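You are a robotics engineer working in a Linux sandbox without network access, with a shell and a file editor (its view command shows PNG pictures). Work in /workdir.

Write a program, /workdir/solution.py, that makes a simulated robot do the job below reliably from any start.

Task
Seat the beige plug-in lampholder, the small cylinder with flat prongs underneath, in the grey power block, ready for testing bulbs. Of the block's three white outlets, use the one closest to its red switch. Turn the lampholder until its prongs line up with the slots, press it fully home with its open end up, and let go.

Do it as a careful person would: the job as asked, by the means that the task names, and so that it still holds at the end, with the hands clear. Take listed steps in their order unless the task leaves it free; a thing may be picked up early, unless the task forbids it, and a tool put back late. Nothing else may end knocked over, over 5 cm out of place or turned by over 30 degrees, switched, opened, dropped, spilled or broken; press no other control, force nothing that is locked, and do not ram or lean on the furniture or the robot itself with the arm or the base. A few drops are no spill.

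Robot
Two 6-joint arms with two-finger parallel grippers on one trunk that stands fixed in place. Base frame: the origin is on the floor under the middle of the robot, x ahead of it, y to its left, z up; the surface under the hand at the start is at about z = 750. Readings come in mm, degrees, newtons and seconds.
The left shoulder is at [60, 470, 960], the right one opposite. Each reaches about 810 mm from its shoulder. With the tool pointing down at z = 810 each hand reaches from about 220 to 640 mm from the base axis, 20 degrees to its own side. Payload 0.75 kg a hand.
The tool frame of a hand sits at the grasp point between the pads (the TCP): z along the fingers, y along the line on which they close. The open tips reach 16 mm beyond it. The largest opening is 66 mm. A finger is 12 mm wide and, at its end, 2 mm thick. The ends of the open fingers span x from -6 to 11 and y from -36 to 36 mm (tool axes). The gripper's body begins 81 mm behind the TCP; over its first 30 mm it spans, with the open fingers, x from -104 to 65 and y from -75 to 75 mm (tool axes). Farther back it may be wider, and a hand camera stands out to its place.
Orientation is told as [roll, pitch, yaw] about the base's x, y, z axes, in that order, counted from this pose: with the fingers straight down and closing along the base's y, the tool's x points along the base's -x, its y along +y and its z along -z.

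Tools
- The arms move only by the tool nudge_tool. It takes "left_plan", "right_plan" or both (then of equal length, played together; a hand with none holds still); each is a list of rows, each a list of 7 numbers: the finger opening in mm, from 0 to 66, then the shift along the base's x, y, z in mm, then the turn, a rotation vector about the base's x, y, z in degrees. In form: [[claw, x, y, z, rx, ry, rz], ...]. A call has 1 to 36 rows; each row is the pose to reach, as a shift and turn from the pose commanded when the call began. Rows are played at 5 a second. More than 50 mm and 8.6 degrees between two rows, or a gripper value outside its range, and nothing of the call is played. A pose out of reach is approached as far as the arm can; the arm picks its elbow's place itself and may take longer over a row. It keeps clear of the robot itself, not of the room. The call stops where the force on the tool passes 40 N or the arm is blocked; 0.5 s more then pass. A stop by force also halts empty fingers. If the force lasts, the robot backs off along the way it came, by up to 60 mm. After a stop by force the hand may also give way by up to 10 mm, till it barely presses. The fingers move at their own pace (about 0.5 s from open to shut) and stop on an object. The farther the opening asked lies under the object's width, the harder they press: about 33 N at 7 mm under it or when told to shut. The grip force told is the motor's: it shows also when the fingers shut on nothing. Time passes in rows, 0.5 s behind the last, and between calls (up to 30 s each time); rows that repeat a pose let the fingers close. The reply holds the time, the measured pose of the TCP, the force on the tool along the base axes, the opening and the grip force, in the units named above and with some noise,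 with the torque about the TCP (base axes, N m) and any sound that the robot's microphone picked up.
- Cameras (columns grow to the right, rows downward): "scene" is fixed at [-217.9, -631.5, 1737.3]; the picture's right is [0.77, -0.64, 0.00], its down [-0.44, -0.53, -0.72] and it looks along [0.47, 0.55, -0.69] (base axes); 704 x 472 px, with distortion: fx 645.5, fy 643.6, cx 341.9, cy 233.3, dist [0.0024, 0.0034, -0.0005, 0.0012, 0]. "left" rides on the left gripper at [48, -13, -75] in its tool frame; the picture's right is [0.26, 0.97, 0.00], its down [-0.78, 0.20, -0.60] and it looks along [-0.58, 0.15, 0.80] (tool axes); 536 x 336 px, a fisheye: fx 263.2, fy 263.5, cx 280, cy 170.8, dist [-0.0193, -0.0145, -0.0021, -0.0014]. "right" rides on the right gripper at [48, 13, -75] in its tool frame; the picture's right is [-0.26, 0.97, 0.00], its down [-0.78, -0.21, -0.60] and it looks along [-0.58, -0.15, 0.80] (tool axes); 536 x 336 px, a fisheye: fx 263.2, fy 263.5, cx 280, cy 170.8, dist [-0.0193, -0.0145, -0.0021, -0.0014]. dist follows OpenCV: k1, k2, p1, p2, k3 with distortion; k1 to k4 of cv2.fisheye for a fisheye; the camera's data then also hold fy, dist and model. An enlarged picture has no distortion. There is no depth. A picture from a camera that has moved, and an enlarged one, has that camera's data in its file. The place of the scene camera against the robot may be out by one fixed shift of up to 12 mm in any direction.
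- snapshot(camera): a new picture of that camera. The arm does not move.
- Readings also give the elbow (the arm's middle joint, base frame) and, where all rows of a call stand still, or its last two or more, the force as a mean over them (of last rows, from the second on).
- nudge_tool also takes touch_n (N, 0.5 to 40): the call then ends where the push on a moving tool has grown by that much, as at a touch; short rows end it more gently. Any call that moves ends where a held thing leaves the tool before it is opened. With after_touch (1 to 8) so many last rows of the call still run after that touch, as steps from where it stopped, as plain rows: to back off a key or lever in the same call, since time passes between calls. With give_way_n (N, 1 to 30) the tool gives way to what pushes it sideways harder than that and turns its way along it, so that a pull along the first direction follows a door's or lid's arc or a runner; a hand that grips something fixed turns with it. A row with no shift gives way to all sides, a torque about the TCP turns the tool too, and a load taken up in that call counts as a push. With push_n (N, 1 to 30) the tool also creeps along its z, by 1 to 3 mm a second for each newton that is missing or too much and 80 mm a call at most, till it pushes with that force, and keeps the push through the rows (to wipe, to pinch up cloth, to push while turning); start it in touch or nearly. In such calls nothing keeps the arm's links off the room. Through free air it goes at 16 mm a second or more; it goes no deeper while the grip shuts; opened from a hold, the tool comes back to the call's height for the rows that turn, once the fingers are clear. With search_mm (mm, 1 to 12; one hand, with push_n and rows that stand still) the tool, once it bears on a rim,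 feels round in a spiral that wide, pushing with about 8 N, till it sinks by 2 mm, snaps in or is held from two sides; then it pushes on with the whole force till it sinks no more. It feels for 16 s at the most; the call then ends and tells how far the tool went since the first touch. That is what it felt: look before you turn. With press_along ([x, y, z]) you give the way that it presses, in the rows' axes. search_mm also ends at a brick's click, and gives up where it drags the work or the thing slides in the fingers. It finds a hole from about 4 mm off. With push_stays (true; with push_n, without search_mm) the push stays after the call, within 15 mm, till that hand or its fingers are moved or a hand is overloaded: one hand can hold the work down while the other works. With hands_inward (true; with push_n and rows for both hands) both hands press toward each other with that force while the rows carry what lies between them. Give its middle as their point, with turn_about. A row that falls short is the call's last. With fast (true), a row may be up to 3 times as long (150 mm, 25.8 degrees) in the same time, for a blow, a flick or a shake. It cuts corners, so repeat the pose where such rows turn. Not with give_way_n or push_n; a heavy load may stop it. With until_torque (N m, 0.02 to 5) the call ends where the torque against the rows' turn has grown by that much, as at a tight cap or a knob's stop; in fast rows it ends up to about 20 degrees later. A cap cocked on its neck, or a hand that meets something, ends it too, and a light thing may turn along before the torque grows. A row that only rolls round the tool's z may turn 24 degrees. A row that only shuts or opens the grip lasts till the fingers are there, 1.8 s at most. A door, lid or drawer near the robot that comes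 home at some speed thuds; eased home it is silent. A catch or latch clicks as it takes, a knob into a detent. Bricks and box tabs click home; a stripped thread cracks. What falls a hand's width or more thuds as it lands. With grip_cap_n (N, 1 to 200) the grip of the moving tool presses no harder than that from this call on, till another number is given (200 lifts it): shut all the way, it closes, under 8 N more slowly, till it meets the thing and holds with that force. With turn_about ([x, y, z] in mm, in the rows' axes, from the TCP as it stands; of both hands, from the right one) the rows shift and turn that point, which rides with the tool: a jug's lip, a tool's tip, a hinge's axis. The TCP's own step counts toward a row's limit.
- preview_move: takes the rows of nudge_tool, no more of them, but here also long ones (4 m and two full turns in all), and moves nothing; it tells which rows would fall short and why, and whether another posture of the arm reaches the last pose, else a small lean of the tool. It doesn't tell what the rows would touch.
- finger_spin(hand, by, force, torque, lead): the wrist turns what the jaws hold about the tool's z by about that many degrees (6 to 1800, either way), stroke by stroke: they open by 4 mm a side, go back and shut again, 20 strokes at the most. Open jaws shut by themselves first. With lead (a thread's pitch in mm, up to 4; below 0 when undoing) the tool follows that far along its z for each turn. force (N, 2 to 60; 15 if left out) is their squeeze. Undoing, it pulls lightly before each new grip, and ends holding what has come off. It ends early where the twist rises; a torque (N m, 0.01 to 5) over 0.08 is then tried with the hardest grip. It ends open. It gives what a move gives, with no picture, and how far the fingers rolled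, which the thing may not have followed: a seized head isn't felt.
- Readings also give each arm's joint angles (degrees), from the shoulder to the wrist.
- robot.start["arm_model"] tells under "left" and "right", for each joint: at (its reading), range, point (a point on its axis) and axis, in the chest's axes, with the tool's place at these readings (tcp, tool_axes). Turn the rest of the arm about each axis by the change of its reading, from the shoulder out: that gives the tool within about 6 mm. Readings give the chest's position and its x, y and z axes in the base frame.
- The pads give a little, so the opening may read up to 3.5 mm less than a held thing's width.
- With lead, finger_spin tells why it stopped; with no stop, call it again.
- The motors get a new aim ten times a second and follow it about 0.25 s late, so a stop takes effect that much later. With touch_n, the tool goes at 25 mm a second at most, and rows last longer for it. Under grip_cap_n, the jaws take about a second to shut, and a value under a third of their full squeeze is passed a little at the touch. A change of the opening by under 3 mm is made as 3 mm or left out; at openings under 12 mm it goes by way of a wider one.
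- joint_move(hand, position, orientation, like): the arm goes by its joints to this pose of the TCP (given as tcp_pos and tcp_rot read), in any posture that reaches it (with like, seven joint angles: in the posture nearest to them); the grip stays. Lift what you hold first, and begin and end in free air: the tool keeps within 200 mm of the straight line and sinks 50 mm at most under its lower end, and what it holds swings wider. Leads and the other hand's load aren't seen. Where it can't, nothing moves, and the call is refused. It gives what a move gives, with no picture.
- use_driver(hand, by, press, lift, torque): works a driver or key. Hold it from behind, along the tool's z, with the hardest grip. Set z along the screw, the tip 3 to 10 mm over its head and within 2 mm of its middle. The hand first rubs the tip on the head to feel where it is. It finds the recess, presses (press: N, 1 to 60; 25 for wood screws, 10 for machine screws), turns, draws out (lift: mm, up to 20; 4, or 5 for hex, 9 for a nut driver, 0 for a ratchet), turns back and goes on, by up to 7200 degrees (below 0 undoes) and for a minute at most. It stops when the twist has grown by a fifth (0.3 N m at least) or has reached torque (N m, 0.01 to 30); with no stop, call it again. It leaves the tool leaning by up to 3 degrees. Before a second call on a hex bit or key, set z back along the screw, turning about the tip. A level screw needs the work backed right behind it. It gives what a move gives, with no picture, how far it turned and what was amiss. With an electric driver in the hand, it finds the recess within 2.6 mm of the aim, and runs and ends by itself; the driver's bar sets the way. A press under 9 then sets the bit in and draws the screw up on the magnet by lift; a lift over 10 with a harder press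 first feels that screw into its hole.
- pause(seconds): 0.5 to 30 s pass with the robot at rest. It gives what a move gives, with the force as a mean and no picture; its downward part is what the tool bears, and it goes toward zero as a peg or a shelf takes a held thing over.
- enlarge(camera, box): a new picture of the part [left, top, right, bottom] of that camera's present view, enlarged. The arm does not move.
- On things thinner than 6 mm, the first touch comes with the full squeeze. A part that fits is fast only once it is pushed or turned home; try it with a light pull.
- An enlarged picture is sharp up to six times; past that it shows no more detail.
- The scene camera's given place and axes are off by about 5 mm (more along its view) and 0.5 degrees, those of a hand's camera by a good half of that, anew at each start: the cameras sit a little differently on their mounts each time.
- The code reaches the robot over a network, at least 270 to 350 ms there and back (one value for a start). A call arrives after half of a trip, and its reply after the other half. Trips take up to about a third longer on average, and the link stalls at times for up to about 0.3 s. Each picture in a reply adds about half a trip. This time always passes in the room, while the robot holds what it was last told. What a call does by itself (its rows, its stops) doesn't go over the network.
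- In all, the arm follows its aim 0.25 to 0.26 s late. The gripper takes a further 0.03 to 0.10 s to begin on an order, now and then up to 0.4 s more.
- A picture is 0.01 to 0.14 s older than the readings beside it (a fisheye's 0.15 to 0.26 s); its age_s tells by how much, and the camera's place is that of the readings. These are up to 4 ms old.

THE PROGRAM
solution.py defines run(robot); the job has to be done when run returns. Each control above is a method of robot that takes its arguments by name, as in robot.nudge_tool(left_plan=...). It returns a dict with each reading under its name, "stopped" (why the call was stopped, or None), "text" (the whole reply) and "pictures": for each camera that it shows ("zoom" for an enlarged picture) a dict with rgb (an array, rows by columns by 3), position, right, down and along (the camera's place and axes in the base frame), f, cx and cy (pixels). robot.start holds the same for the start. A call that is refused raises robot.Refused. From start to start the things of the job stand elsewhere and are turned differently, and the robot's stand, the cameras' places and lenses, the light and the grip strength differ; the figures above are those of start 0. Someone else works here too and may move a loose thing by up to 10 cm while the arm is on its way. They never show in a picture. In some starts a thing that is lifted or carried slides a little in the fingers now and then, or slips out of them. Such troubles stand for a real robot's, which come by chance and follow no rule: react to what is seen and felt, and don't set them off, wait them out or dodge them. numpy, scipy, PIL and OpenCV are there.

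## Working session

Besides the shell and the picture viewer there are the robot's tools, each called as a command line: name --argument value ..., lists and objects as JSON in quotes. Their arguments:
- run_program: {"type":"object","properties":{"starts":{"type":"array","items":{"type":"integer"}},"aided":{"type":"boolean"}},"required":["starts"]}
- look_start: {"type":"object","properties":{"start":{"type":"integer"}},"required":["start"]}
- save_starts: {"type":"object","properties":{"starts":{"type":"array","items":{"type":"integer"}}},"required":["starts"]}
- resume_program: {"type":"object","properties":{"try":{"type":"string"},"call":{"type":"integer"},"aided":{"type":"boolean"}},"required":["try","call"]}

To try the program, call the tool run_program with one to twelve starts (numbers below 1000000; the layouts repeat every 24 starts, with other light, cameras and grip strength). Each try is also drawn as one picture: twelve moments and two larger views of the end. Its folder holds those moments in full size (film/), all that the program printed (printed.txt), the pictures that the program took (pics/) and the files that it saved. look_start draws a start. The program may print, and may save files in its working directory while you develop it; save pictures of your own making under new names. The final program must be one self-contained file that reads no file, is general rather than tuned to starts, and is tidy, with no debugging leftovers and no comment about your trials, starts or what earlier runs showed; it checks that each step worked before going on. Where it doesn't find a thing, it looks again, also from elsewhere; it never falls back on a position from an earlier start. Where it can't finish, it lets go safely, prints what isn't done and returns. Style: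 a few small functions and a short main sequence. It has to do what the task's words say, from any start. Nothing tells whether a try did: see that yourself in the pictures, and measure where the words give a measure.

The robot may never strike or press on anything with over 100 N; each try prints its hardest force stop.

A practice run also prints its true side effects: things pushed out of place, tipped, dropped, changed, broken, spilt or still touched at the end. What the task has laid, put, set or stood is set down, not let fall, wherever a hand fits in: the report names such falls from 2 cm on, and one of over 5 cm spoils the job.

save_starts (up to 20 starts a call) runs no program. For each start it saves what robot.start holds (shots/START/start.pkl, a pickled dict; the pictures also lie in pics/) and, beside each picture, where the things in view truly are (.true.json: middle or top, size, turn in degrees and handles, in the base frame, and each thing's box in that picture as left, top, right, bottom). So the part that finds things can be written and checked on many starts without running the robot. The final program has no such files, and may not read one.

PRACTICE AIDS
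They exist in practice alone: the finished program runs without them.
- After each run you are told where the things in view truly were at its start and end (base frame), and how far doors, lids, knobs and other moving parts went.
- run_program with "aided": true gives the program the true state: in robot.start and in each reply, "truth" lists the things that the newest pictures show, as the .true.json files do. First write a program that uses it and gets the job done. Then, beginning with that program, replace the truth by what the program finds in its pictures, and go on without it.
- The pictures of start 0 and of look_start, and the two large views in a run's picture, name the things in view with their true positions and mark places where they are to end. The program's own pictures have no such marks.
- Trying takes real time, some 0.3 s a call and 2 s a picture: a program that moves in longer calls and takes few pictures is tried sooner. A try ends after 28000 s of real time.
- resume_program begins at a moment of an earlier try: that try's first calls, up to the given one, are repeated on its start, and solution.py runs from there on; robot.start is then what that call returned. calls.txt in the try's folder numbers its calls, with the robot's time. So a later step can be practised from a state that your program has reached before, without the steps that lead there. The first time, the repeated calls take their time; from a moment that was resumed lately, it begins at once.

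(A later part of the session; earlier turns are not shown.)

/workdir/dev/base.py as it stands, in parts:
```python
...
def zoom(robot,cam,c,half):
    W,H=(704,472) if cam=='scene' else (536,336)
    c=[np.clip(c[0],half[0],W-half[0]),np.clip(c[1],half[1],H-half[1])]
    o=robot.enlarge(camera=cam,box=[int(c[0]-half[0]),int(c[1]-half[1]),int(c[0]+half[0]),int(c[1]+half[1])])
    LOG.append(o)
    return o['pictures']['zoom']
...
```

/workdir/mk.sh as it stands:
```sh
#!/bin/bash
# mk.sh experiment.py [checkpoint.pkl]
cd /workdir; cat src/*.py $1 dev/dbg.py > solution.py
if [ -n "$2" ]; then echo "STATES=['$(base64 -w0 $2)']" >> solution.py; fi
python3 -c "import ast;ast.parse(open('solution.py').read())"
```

run_program --starts '[1000,1001,1002,1003,1004,1005]'

```text
start 1000: the program ran to its end; ended at 152 s after 95 calls; force stops 0; side effects: none; picture: runs/061_start1000/film.png
truly, at the start (base frame, mm): plug-in lampholder middle [461.0, -76.0, 778.0], turned 161.0 degrees; right bench outlet middle [540.0, -45.0, 781.0], turned -90.0 degrees; dimmer knob middle [540.0, -213.0, 797.0], turned to 135.0 degrees (shut -135.0, open 135.0); pliers middle [483.0, -249.0, 758.0], turned 88.0 degrees; power block switch middle [540.0, -142.0, 794.0], turned to -12.0 degrees (shut -12.0, open 12.0); insulating tape middle [550.0, -322.0, 759.0], turned -90.0 degrees; reset button middle [530.0, -84.0, 792.0], slid to -0.0 (shut 0.0, open 3.0); test button middle [550.0, -84.0, 792.0], slid to -0.0 (shut 0.0, open 3.0); cross screwdriver middle [645.0, -225.0, 765.0], turned -84.0 degrees; sponge middle [650.0, -520.0, 816.0]; voltage pen button middle [638.0, -14.0, 770.0], slid to -0.0 (shut 0.0, open 2.0); voltage pen middle [635.0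, 0.0, 759.0], turned 99.0 degrees; chrome cover plate middle [750.0, -80.0, 760.0], turned -90.0 degrees
truly, at the end (base frame, mm): plug-in lampholder middle [540.0, -45.0, 803.0], turned 95.0 degrees; right bench outlet middle [540.0, -45.0, 781.0], turned -90.0 degrees; reset button middle [530.0, -84.0, 792.0], slid to -0.0 (shut 0.0, open 3.0); test button middle [550.0, -84.0, 792.0], slid to -0.0 (shut 0.0, open 3.0); power block switch middle [540.0, -142.0, 794.0], turned to -12.0 degrees (shut -12.0, open 12.0); dimmer knob middle [540.0, -213.0, 797.0], turned to 135.0 degrees (shut -135.0, open 135.0); voltage pen button middle [638.0, -14.0, 770.0], slid to -0.0 (shut 0.0, open 2.0); voltage pen middle [635.0, 0.0, 759.0], turned 99.0 degrees; battery cap middle [625.0, 73.0, 759.0], turned 99.0 degrees; pliers middle [483.0, -249.0, 758.0], turned 88.0 degrees; cross screwdriver middle [645.0, -225.0, 765.0], turned -84.0 degrees; chrome cover plate middle [750.0, -80.0, 760.0], turned -90.0 degrees; outlet tester middle [628.0, 159.0, 763.0], turned -107.0 degrees; insulating tape middle [550.0, -322.0, 759.0], turned -90.0 degrees; fourth lampholder middle [579.0, 453.0, 767.0], turned to 0.0 degrees (shut -2.0, open 2.0); split cord end middle [488.0, 538.0, 752.0], turned -90.0 degrees
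truly, parts that move: dimmer knob turns from -135 (shut) to 135 (open) degrees: 135 at the start, 135 to 135 on the way, 135 at the end; power block switch turns from -12 (shut) to 12 (open) degrees: -12 at the start, -12 to -12 on the way, -12 at the end; reset button slides from 0 (shut) to 3 (open) mm: -0 at the start, -0 to -0 on the way, -0 at the end; test button slides from 0 (shut) to 3 (open) mm: -0 at the start, -0 to -0 on the way, -0 at the end; voltage pen button slides from 0 (shut) to 2 (open) mm: -0 at the start, -0 to -0 on the way, -0 at the end; fourth lampholder turns from -2 (shut) to 2 (open) degrees: 0 at the start, 0 to 0 on the way, 0 at the end
The lampholder is plugged in.

start 1001: the program ran to its end; ended at 156 s after 99 calls; force stops 0; side effects: none; picture: runs/061_start1001/film.png
truly, at the start (base frame, mm): plug-in lampholder middle [339.0, 120.0, 778.0], turned 164.0 degrees; right bench outlet middle [490.0, -45.0, 781.0], turned -90.0 degrees; outlet tester middle [578.0, 159.0, 763.0], turned -107.0 degrees; battery cap middle [575.0, 73.0, 759.0], turned 99.0 degrees; reset button middle [480.0, -84.0, 792.0], slid to -0.0 (shut 0.0, open 3.0); test button middle [500.0, -84.0, 792.0], slid to -0.0 (shut 0.0, open 3.0); power block switch middle [490.0, -142.0, 794.0], turned to -12.0 degrees (shut -12.0, open 12.0); voltage pen middle [585.0, 0.0, 759.0], turned 99.0 degrees; dimmer knob middle [490.0, -213.0, 797.0], turned to 135.0 degrees (shut -135.0, open 135.0); pliers middle [433.0, -249.0, 758.0], turned 88.0 degrees; fourth lampholder middle [529.0, 453.0, 767.0], turned to 0.0 degrees (shut -2.0, open 2.0); extension cord middle [442.0, 538.0, 754.0]; split cord end middle [438.0, 538.0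, 752.0], turned -90.0 degrees; insulating tape middle [500.0, -322.0, 759.0], turned -90.0 degrees
truly, at the end (base frame, mm): plug-in lampholder middle [489.0, -45.0, 802.0], turned -89.0 degrees; right bench outlet middle [490.0, -45.0, 781.0], turned -90.0 degrees; reset button middle [480.0, -84.0, 792.0], slid to -0.0 (shut 0.0, open 3.0); test button middle [500.0, -84.0, 792.0], slid to -0.0 (shut 0.0, open 3.0); power block switch middle [490.0, -142.0, 794.0], turned to -12.0 degrees (shut -12.0, open 12.0); dimmer knob middle [490.0, -213.0, 797.0], turned to 135.0 degrees (shut -135.0, open 135.0); voltage pen button middle [588.0, -14.0, 770.0], slid to -0.0 (shut 0.0, open 2.0); voltage pen middle [585.0, 0.0, 759.0], turned 99.0 degrees; battery cap middle [575.0, 73.0, 759.0], turned 99.0 degrees; pliers middle [433.0, -249.0, 758.0], turned 88.0 degrees; cross screwdriver middle [595.0, -225.0, 765.0], turned -84.0 degrees; chrome cover plate middle [700.0, -80.0, 760.0], turned -90.0 degrees; outlet tester middle [578.0, 159.0, 763.0], turned -107.0 degrees; insulating tape middle [500.0, -322.0, 759.0], turned -90.0 degrees; fourth lampholder middle [529.0, 453.0, 767.0], turned to 0.0 degrees (shut -2.0, open 2.0); extension cord middle [442.0, 538.0, 754.0]
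truly, parts that move: reset button slides from 0 (shut) to 3 (open) mm: -0 at the start, -0 to -0 on the way, -0 at the end; test button slides from 0 (shut) to 3 (open) mm: -0 at the start, -0 to -0 on the way, -0 at the end; power block switch turns from -12 (shut) to 12 (open) degrees: -12 at the start, -12 to -12 on the way, -12 at the end; dimmer knob turns from -135 (shut) to 135 (open) degrees: 135 at the start, 135 to 135 on the way, 135 at the end; fourth lampholder turns from -2 (shut) to 2 (open) degrees: 0 at the start, 0 to 0 on the way, 0 at the end; third lampholder turns from -2 (shut) to 2 (open) degrees: 0 at the start, 0 to 0 on the way, 0 at the end; voltage pen button slides from 0 (shut) to 2 (open) mm: -0 at the start, -0 to -0 on the way, -0 at the end
The lampholder is plugged in.

start 1002: the program ran to its end; ended at 127 s after 78 calls; force stops 0; side effects: none; picture: runs/061_start1002/film.png
truly, at the start (base frame, mm): plug-in lampholder middle [237.0, -83.0, 778.0], turned 4.0 degrees; right bench outlet middle [490.0, -95.0, 781.0], turned -90.0 degrees; dimmer knob middle [490.0, -263.0, 797.0], turned to 135.0 degrees (shut -135.0, open 135.0); power block switch middle [490.0, -192.0, 794.0], turned to -12.0 degrees (shut -12.0, open 12.0); reset button middle [480.0, -134.0, 792.0], slid to -0.0 (shut 0.0, open 3.0); pliers middle [433.0, -299.0, 758.0], turned 88.0 degrees; test button middle [500.0, -134.0, 792.0], slid to -0.0 (shut 0.0, open 3.0); insulating tape middle [500.0, -372.0, 759.0], turned -90.0 degrees; battery cap middle [575.0, 23.0, 759.0], turned 99.0 degrees; outlet tester middle [578.0, 109.0, 763.0], turned -107.0 degrees; voltage pen middle [585.0, -50.0, 759.0], turned 99.0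 degrees; cross screwdriver middle [595.0, -275.0, 765.0], turned -84.0 degrees
truly, at the end (base frame, mm): plug-in lampholder middle [489.0, -95.0, 803.0], turned -88.0 degrees; right bench outlet middle [490.0, -95.0, 781.0], turned -90.0 degrees; reset button middle [480.0, -134.0, 792.0], slid to -0.0 (shut 0.0, open 3.0); test button middle [500.0, -134.0, 792.0], slid to -0.0 (shut 0.0, open 3.0); power block switch middle [490.0, -192.0, 794.0], turned to -12.0 degrees (shut -12.0, open 12.0); dimmer knob middle [490.0, -263.0, 797.0], turned to 135.0 degrees (shut -135.0, open 135.0); voltage pen button middle [588.0, -64.0, 770.0], slid to -0.0 (shut 0.0, open 2.0); voltage pen middle [585.0, -50.0, 759.0], turned 99.0 degrees; cross screwdriver middle [595.0, -275.0, 765.0], turned -84.0 degrees; pliers middle [433.0, -299.0, 758.0], turned 88.0 degrees; battery cap middle [575.0, 23.0, 759.0], turned 99.0 degrees; chrome cover plate middle [700.0, -130.0, 760.0], turned -90.0 degrees; insulating tape middle [500.0, -372.0, 759.0], turned -90.0 degrees; outlet tester middle [578.0, 109.0, 763.0], turned -107.0 degrees; fourth lampholder middle [529.0, 403.0, 767.0], turned to 0.0 degrees (shut -2.0, open 2.0); extension cord middle [442.0, 488.0, 754.0]
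truly, parts that move: dimmer knob turns from -135 (shut) to 135 (open) degrees: 135 at the start, 135 to 135 on the way, 135 at the end; power block switch turns from -12 (shut) to 12 (open) degrees: -12 at the start, -12 to -12 on the way, -12 at the end; reset button slides from 0 (shut) to 3 (open) mm: -0 at the start, -0 to -0 on the way, -0 at the end; test button slides from 0 (shut) to 3 (open) mm: -0 at the start, -0 to -0 on the way, -0 at the end; fourth lampholder turns from -2 (shut) to 2 (open) degrees: 0 at the start, 0 to 0 on the way, 0 at the end; third lampholder turns from -2 (shut) to 2 (open) degrees: 0 at the start, 0 to 0 on the way, 0 at the end; voltage pen button slides from 0 (shut) to 2 (open) mm: -0 at the start, -0 to -0 on the way, -0 at the end
The lampholder is plugged in.

start 1003: the program ran to its end; ended at 162 s after 101 calls; force stops 0; side effects: none; picture: runs/061_start1003/film.png
truly, at the start (base frame, mm): plug-in lampholder middle [375.0, 40.0, 778.0], turned 106.0 degrees; right bench outlet middle [490.0, -95.0, 781.0], turned -90.0 degrees; reset button middle [480.0, -134.0, 792.0], slid to -0.0 (shut 0.0, open 3.0); test button middle [500.0, -134.0, 792.0], slid to -0.0 (shut 0.0, open 3.0); power block switch middle [490.0, -192.0, 794.0], turned to -12.0 degrees (shut -12.0, open 12.0); dimmer knob middle [490.0, -263.0, 797.0], turned to 135.0 degrees (shut -135.0, open 135.0); pliers middle [433.0, -299.0, 758.0], turned 88.0 degrees; voltage pen button middle [588.0, -64.0, 770.0], slid to -0.0 (shut 0.0, open 2.0); voltage pen middle [585.0, -50.0, 759.0], turned 99.0 degrees; outlet tester middle [578.0, 109.0, 763.0], turned -107.0 degrees
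truly, at the end (base frame, mm): plug-in lampholder middle [491.0, -95.0, 803.0], turned -90.0 degrees; right bench outlet middle [490.0, -95.0, 781.0], turned -90.0 degrees; reset button middle [480.0, -134.0, 792.0], slid to -0.0 (shut 0.0, open 3.0); test button middle [500.0, -134.0, 792.0], slid to -0.0 (shut 0.0, open 3.0); power block switch middle [490.0, -192.0, 794.0], turned to -12.0 degrees (shut -12.0, open 12.0); voltage pen button middle [588.0, -64.0, 770.0], slid to -0.0 (shut 0.0, open 2.0); voltage pen middle [585.0, -50.0, 759.0], turned 99.0 degrees; cross screwdriver middle [595.0, -275.0, 765.0], turned -84.0 degrees; battery cap middle [575.0, 23.0, 759.0], turned 99.0 degrees; chrome cover plate middle [700.0, -130.0, 760.0], turned -90.0 degrees; outlet tester middle [578.0, 109.0, 763.0], turned -107.0 degrees; fourth lampholder middle [529.0, 403.0, 767.0], turned to 0.0 degrees (shut -2.0, open 2.0); extension cord middle [442.0, 488.0, 754.0]; neutral cord tail middle [431.0, 535.0, 753.0]; extension cord plug middle [506.0, 512.0, 760.0], turned -121.0 degrees; live cord tail middle [447.0, 551.0, 753.0]
truly, parts that move: reset button slides from 0 (shut) to 3 (open) mm: -0 at the start, -0 to -0 on the way, -0 at the end; test button slides from 0 (shut) to 3 (open) mm: -0 at the start, -0 to -0 on the way, -0 at the end; power block switch turns from -12 (shut) to 12 (open) degrees: -12 at the start, -12 to -12 on the way, -12 at the end; dimmer knob turns from -135 (shut) to 135 (open) degrees: 135 at the start, 135 to 135 on the way, 135 at the end; voltage pen button slides from 0 (shut) to 2 (open) mm: -0 at the start, -0 to -0 on the way, -0 at the end; third lampholder turns from -2 (shut) to 2 (open) degrees: 0 at the start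, 0 to 0 on the way, 0 at the end; fourth lampholder turns from -2 (shut) to 2 (open) degrees: 0 at the start, 0 to 0 on the way, 0 at the end
The lampholder is plugged in.

start 1004: the program ran to its end; ended at 136 s after 85 calls; force stops 1, the hardest at 40 N; side effects: none; picture: runs/061_start1004/film.png
truly, at the start (base frame, mm): plug-in lampholder middle [385.0, -8.0, 778.0], turned -60.0 degrees; right bench outlet middle [540.0, 5.0, 781.0], turned -90.0 degrees; power block switch middle [540.0, -92.0, 794.0], turned to -12.0 degrees (shut -12.0, open 12.0); dimmer knob middle [540.0, -163.0, 797.0], turned to 135.0 degrees (shut -135.0, open 135.0); reset button middle [530.0, -34.0, 792.0], slid to -0.0 (shut 0.0, open 3.0); pliers middle [483.0, -199.0, 758.0], turned 88.0 degrees; test button middle [550.0, -34.0, 792.0], slid to -0.0 (shut 0.0, open 3.0); insulating tape middle [550.0, -272.0, 759.0], turned -90.0 degrees; cross screwdriver middle [645.0, -175.0, 765.0], turned -84.0 degrees; voltage pen middle [635.0, 50.0, 759.0], turned 99.0 degrees
truly, at the end (base frame, mm): plug-in lampholder middle [539.0, 5.0, 802.0], turned -91.0 degrees; right bench outlet middle [540.0, 5.0, 781.0], turned -90.0 degrees; reset button middle [530.0, -34.0, 792.0], slid to -0.0 (shut 0.0, open 3.0); test button middle [550.0, -34.0, 792.0], slid to -0.0 (shut 0.0, open 3.0); power block switch middle [540.0, -92.0, 794.0], turned to -12.0 degrees (shut -12.0, open 12.0); dimmer knob middle [540.0, -163.0, 797.0], turned to 135.0 degrees (shut -135.0, open 135.0); voltage pen button middle [638.0, 36.0, 770.0], slid to -0.0 (shut 0.0, open 2.0); voltage pen middle [635.0, 50.0, 759.0], turned 99.0 degrees; pliers middle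 [483.0, -199.0, 758.0], turned 88.0 degrees; cross screwdriver middle [645.0, -175.0, 765.0], turned -84.0 degrees; battery cap middle [625.0, 123.0, 759.0], turned 99.0 degrees; insulating tape middle [550.0, -272.0, 759.0], turned -90.0 degrees; chrome cover plate middle [750.0, -30.0, 760.0], turned -90.0 degrees; outlet tester middle [628.0, 209.0, 763.0], turned -107.0 degrees; fourth lampholder middle [579.0, 503.0, 767.0], turned to 0.0 degrees (shut -2.0, open 2.0); extension cord middle [493.0, 588.0, 754.0]
truly, parts that move: power block switch turns from -12 (shut) to 12 (open) degrees: -12 at the start, -12 to -12 on the way, -12 at the end; dimmer knob turns from -135 (shut) to 135 (open) degrees: 135 at the start, 135 to 135 on the way, 135 at the end; reset button slides from 0 (shut) to 3 (open) mm: -0 at the start, -0 to -0 on the way, -0 at the end; test button slides from 0 (shut) to 3 (open) mm: -0 at the start, -0 to -0 on the way, -0 at the end; fourth lampholder turns from -2 (shut) to 2 (open) degrees: 0 at the start, 0 to 0 on the way, 0 at the end; voltage pen button slides from 0 (shut) to 2 (open) mm: -0 at the start, -0 to -0 on the way, -0 at the end
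The lampholder is plugged in.

start 1005: the program ran to its end; ended at 156 s after 99 calls; force stops 0; side effects: none; picture: runs/061_start1005/film.png
truly, at the start (base frame, mm): plug-in lampholder middle [344.0, -108.0, 778.0], turned -119.0 degrees; right bench outlet middle [540.0, -45.0, 781.0], turned -90.0 degrees; reset button middle [530.0, -84.0, 792.0], slid to -0.0 (shut 0.0, open 3.0); test button middle [550.0, -84.0, 792.0], slid to -0.0 (shut 0.0, open 3.0); power block switch middle [540.0, -142.0, 794.0], turned to -12.0 degrees (shut -12.0, open 12.0); battery cap middle [625.0, 73.0, 759.0], turned 99.0 degrees; dimmer knob middle [540.0, -213.0, 797.0], turned to 135.0 degrees (shut -135.0, open 135.0); pliers middle [483.0, -249.0, 758.0], turned 88.0 degrees; voltage pen middle [635.0, 0.0, 759.0], turned 99.0 degrees; outlet tester middle [628.0, 159.0, 763.0], turned -107.0 degrees; insulating tape middle [550.0, -322.0, 759.0], turned -90.0 degrees; cross screwdriver middle [645.0, -225.0, 765.0], turned -84.0 degrees
truly, at the end (base frame, mm): plug-in lampholder middle [539.0, -45.0, 803.0], turned -89.0 degrees; right bench outlet middle [540.0, -45.0, 781.0], turned -90.0 degrees; reset button middle [530.0, -84.0, 792.0], slid to -0.0 (shut 0.0, open 3.0); test button middle [550.0, -84.0, 792.0], slid to -0.0 (shut 0.0, open 3.0); power block switch middle [540.0, -142.0, 794.0], turned to -12.0 degrees (shut -12.0, open 12.0); dimmer knob middle [540.0, -213.0, 797.0], turned to 135.0 degrees (shut -135.0, open 135.0); voltage pen middle [635.0, 0.0, 759.0], turned 99.0 degrees; battery cap middle [625.0, 73.0, 759.0], turned 99.0 degrees; pliers middle [483.0, -249.0, 758.0], turned 88.0 degrees; cross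 screwdriver middle [645.0, -225.0, 765.0], turned -84.0 degrees; outlet tester middle [628.0, 159.0, 763.0], turned -107.0 degrees; chrome cover plate middle [750.0, -80.0, 760.0], turned -90.0 degrees; insulating tape middle [550.0, -322.0, 759.0], turned -90.0 degrees; fourth lampholder middle [579.0, 453.0, 767.0], turned to 0.0 degrees (shut -2.0, open 2.0); split cord end middle [488.0, 538.0, 752.0], turned -90.0 degrees; extension cord middle [492.0, 538.0, 754.0]
truly, parts that move: reset button slides from 0 (shut) to 3 (open) mm: -0 at the start, -0 to -0 on the way, -0 at the end; test button slides from 0 (shut) to 3 (open) mm: -0 at the start, -0 to -0 on the way, -0 at the end; power block switch turns from -12 (shut) to 12 (open) degrees: -12 at the start, -12 to -12 on the way, -12 at the end; dimmer knob turns from -135 (shut) to 135 (open) degrees: 135 at the start, 135 to 135 on the way, 135 at the end; fourth lampholder turns from -2 (shut) to 2 (open) degrees: 0 at the start, 0 to 0 on the way, 0 at the end; voltage pen button slides from 0 (shut) to 2 (open) mm: -0 at the start, -0 to -0 on the way, -0 at the end
The lampholder is plugged in.
```

View /workdir/runs/061_start1000/film.png

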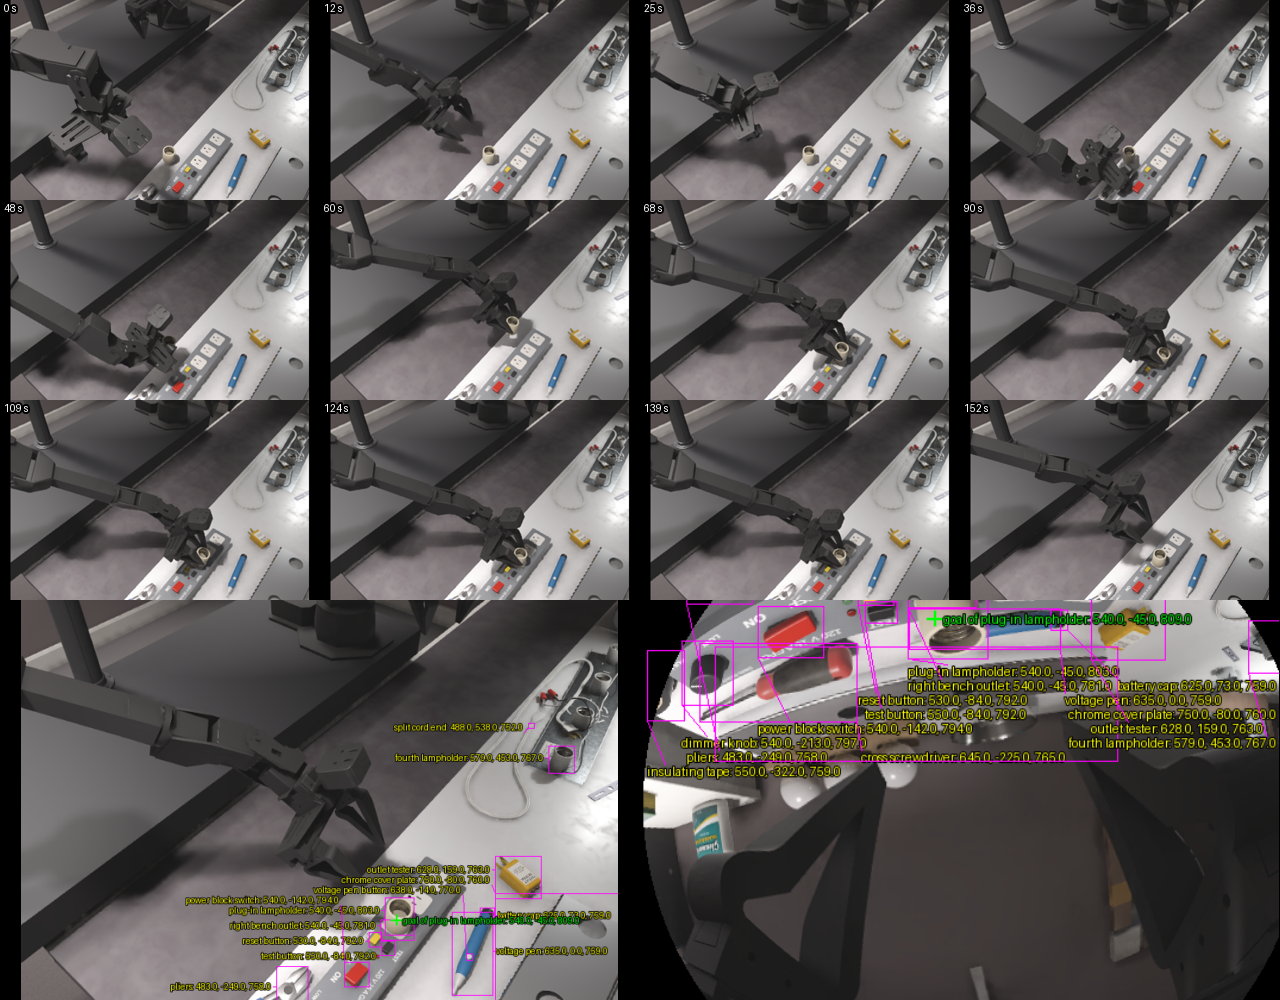

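```bash
cd /workdir && cp solution.py solution_061.py; cp -r src src_061; ls runs/061_start1000/pics/*zoom.png | tail -1; python3 - <<'EOF'
import glob,cv2,numpy as np
ims=[]
for d in sorted(glob.glob('/workdir/runs/061*')):
    im=cv2.imread(sorted(glob.glob(d+'/pics/*zoom.png'))[-1])[::-1,::-1];ims.append(cv2.resize(im,(400,400),interpolation=cv2.INTER_AREA))
cv2.imwrite('/workdir/m.png',np.vstack([np.hstack(ims[:3]),np.hstack(ims[3:])]))
EOF
```

```text
runs/061_start1000/pics/113_zoom.png
```

View /workdir/m.png

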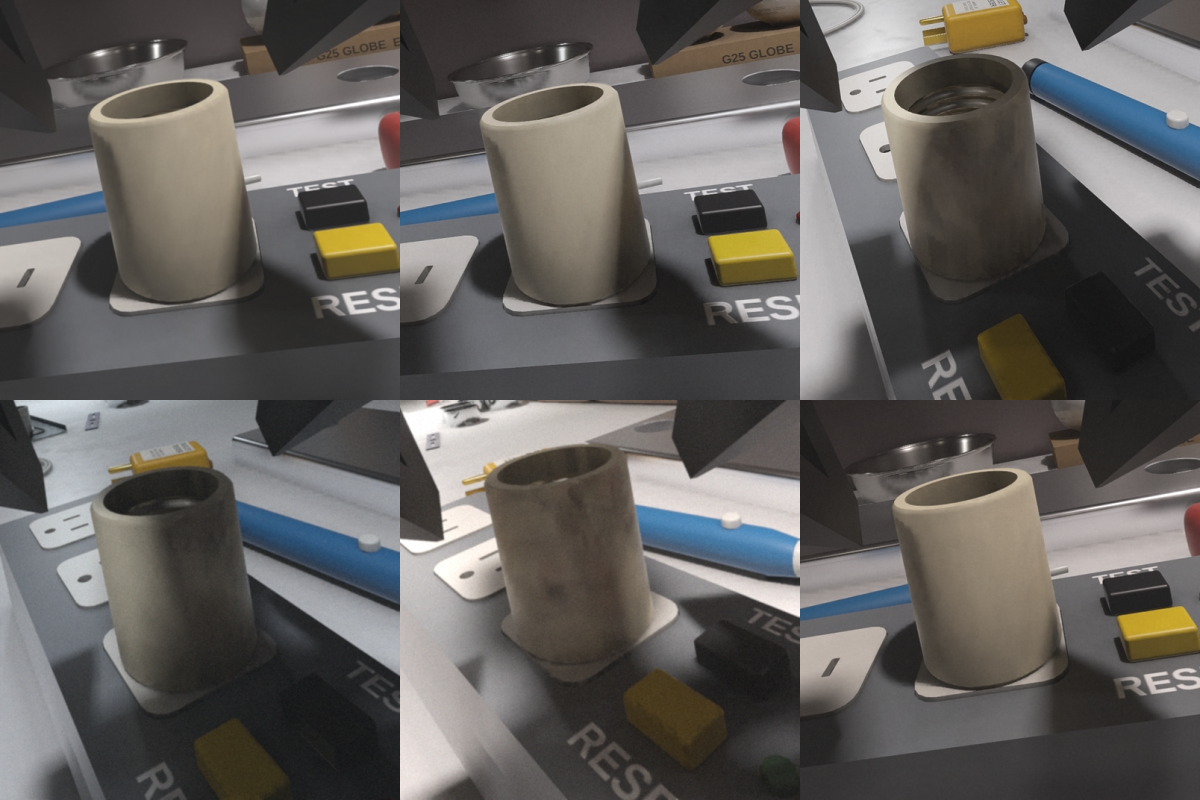

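```bash
cd /workdir && ./mk.sh /dev/null && echo ok
```

```text
ok
```

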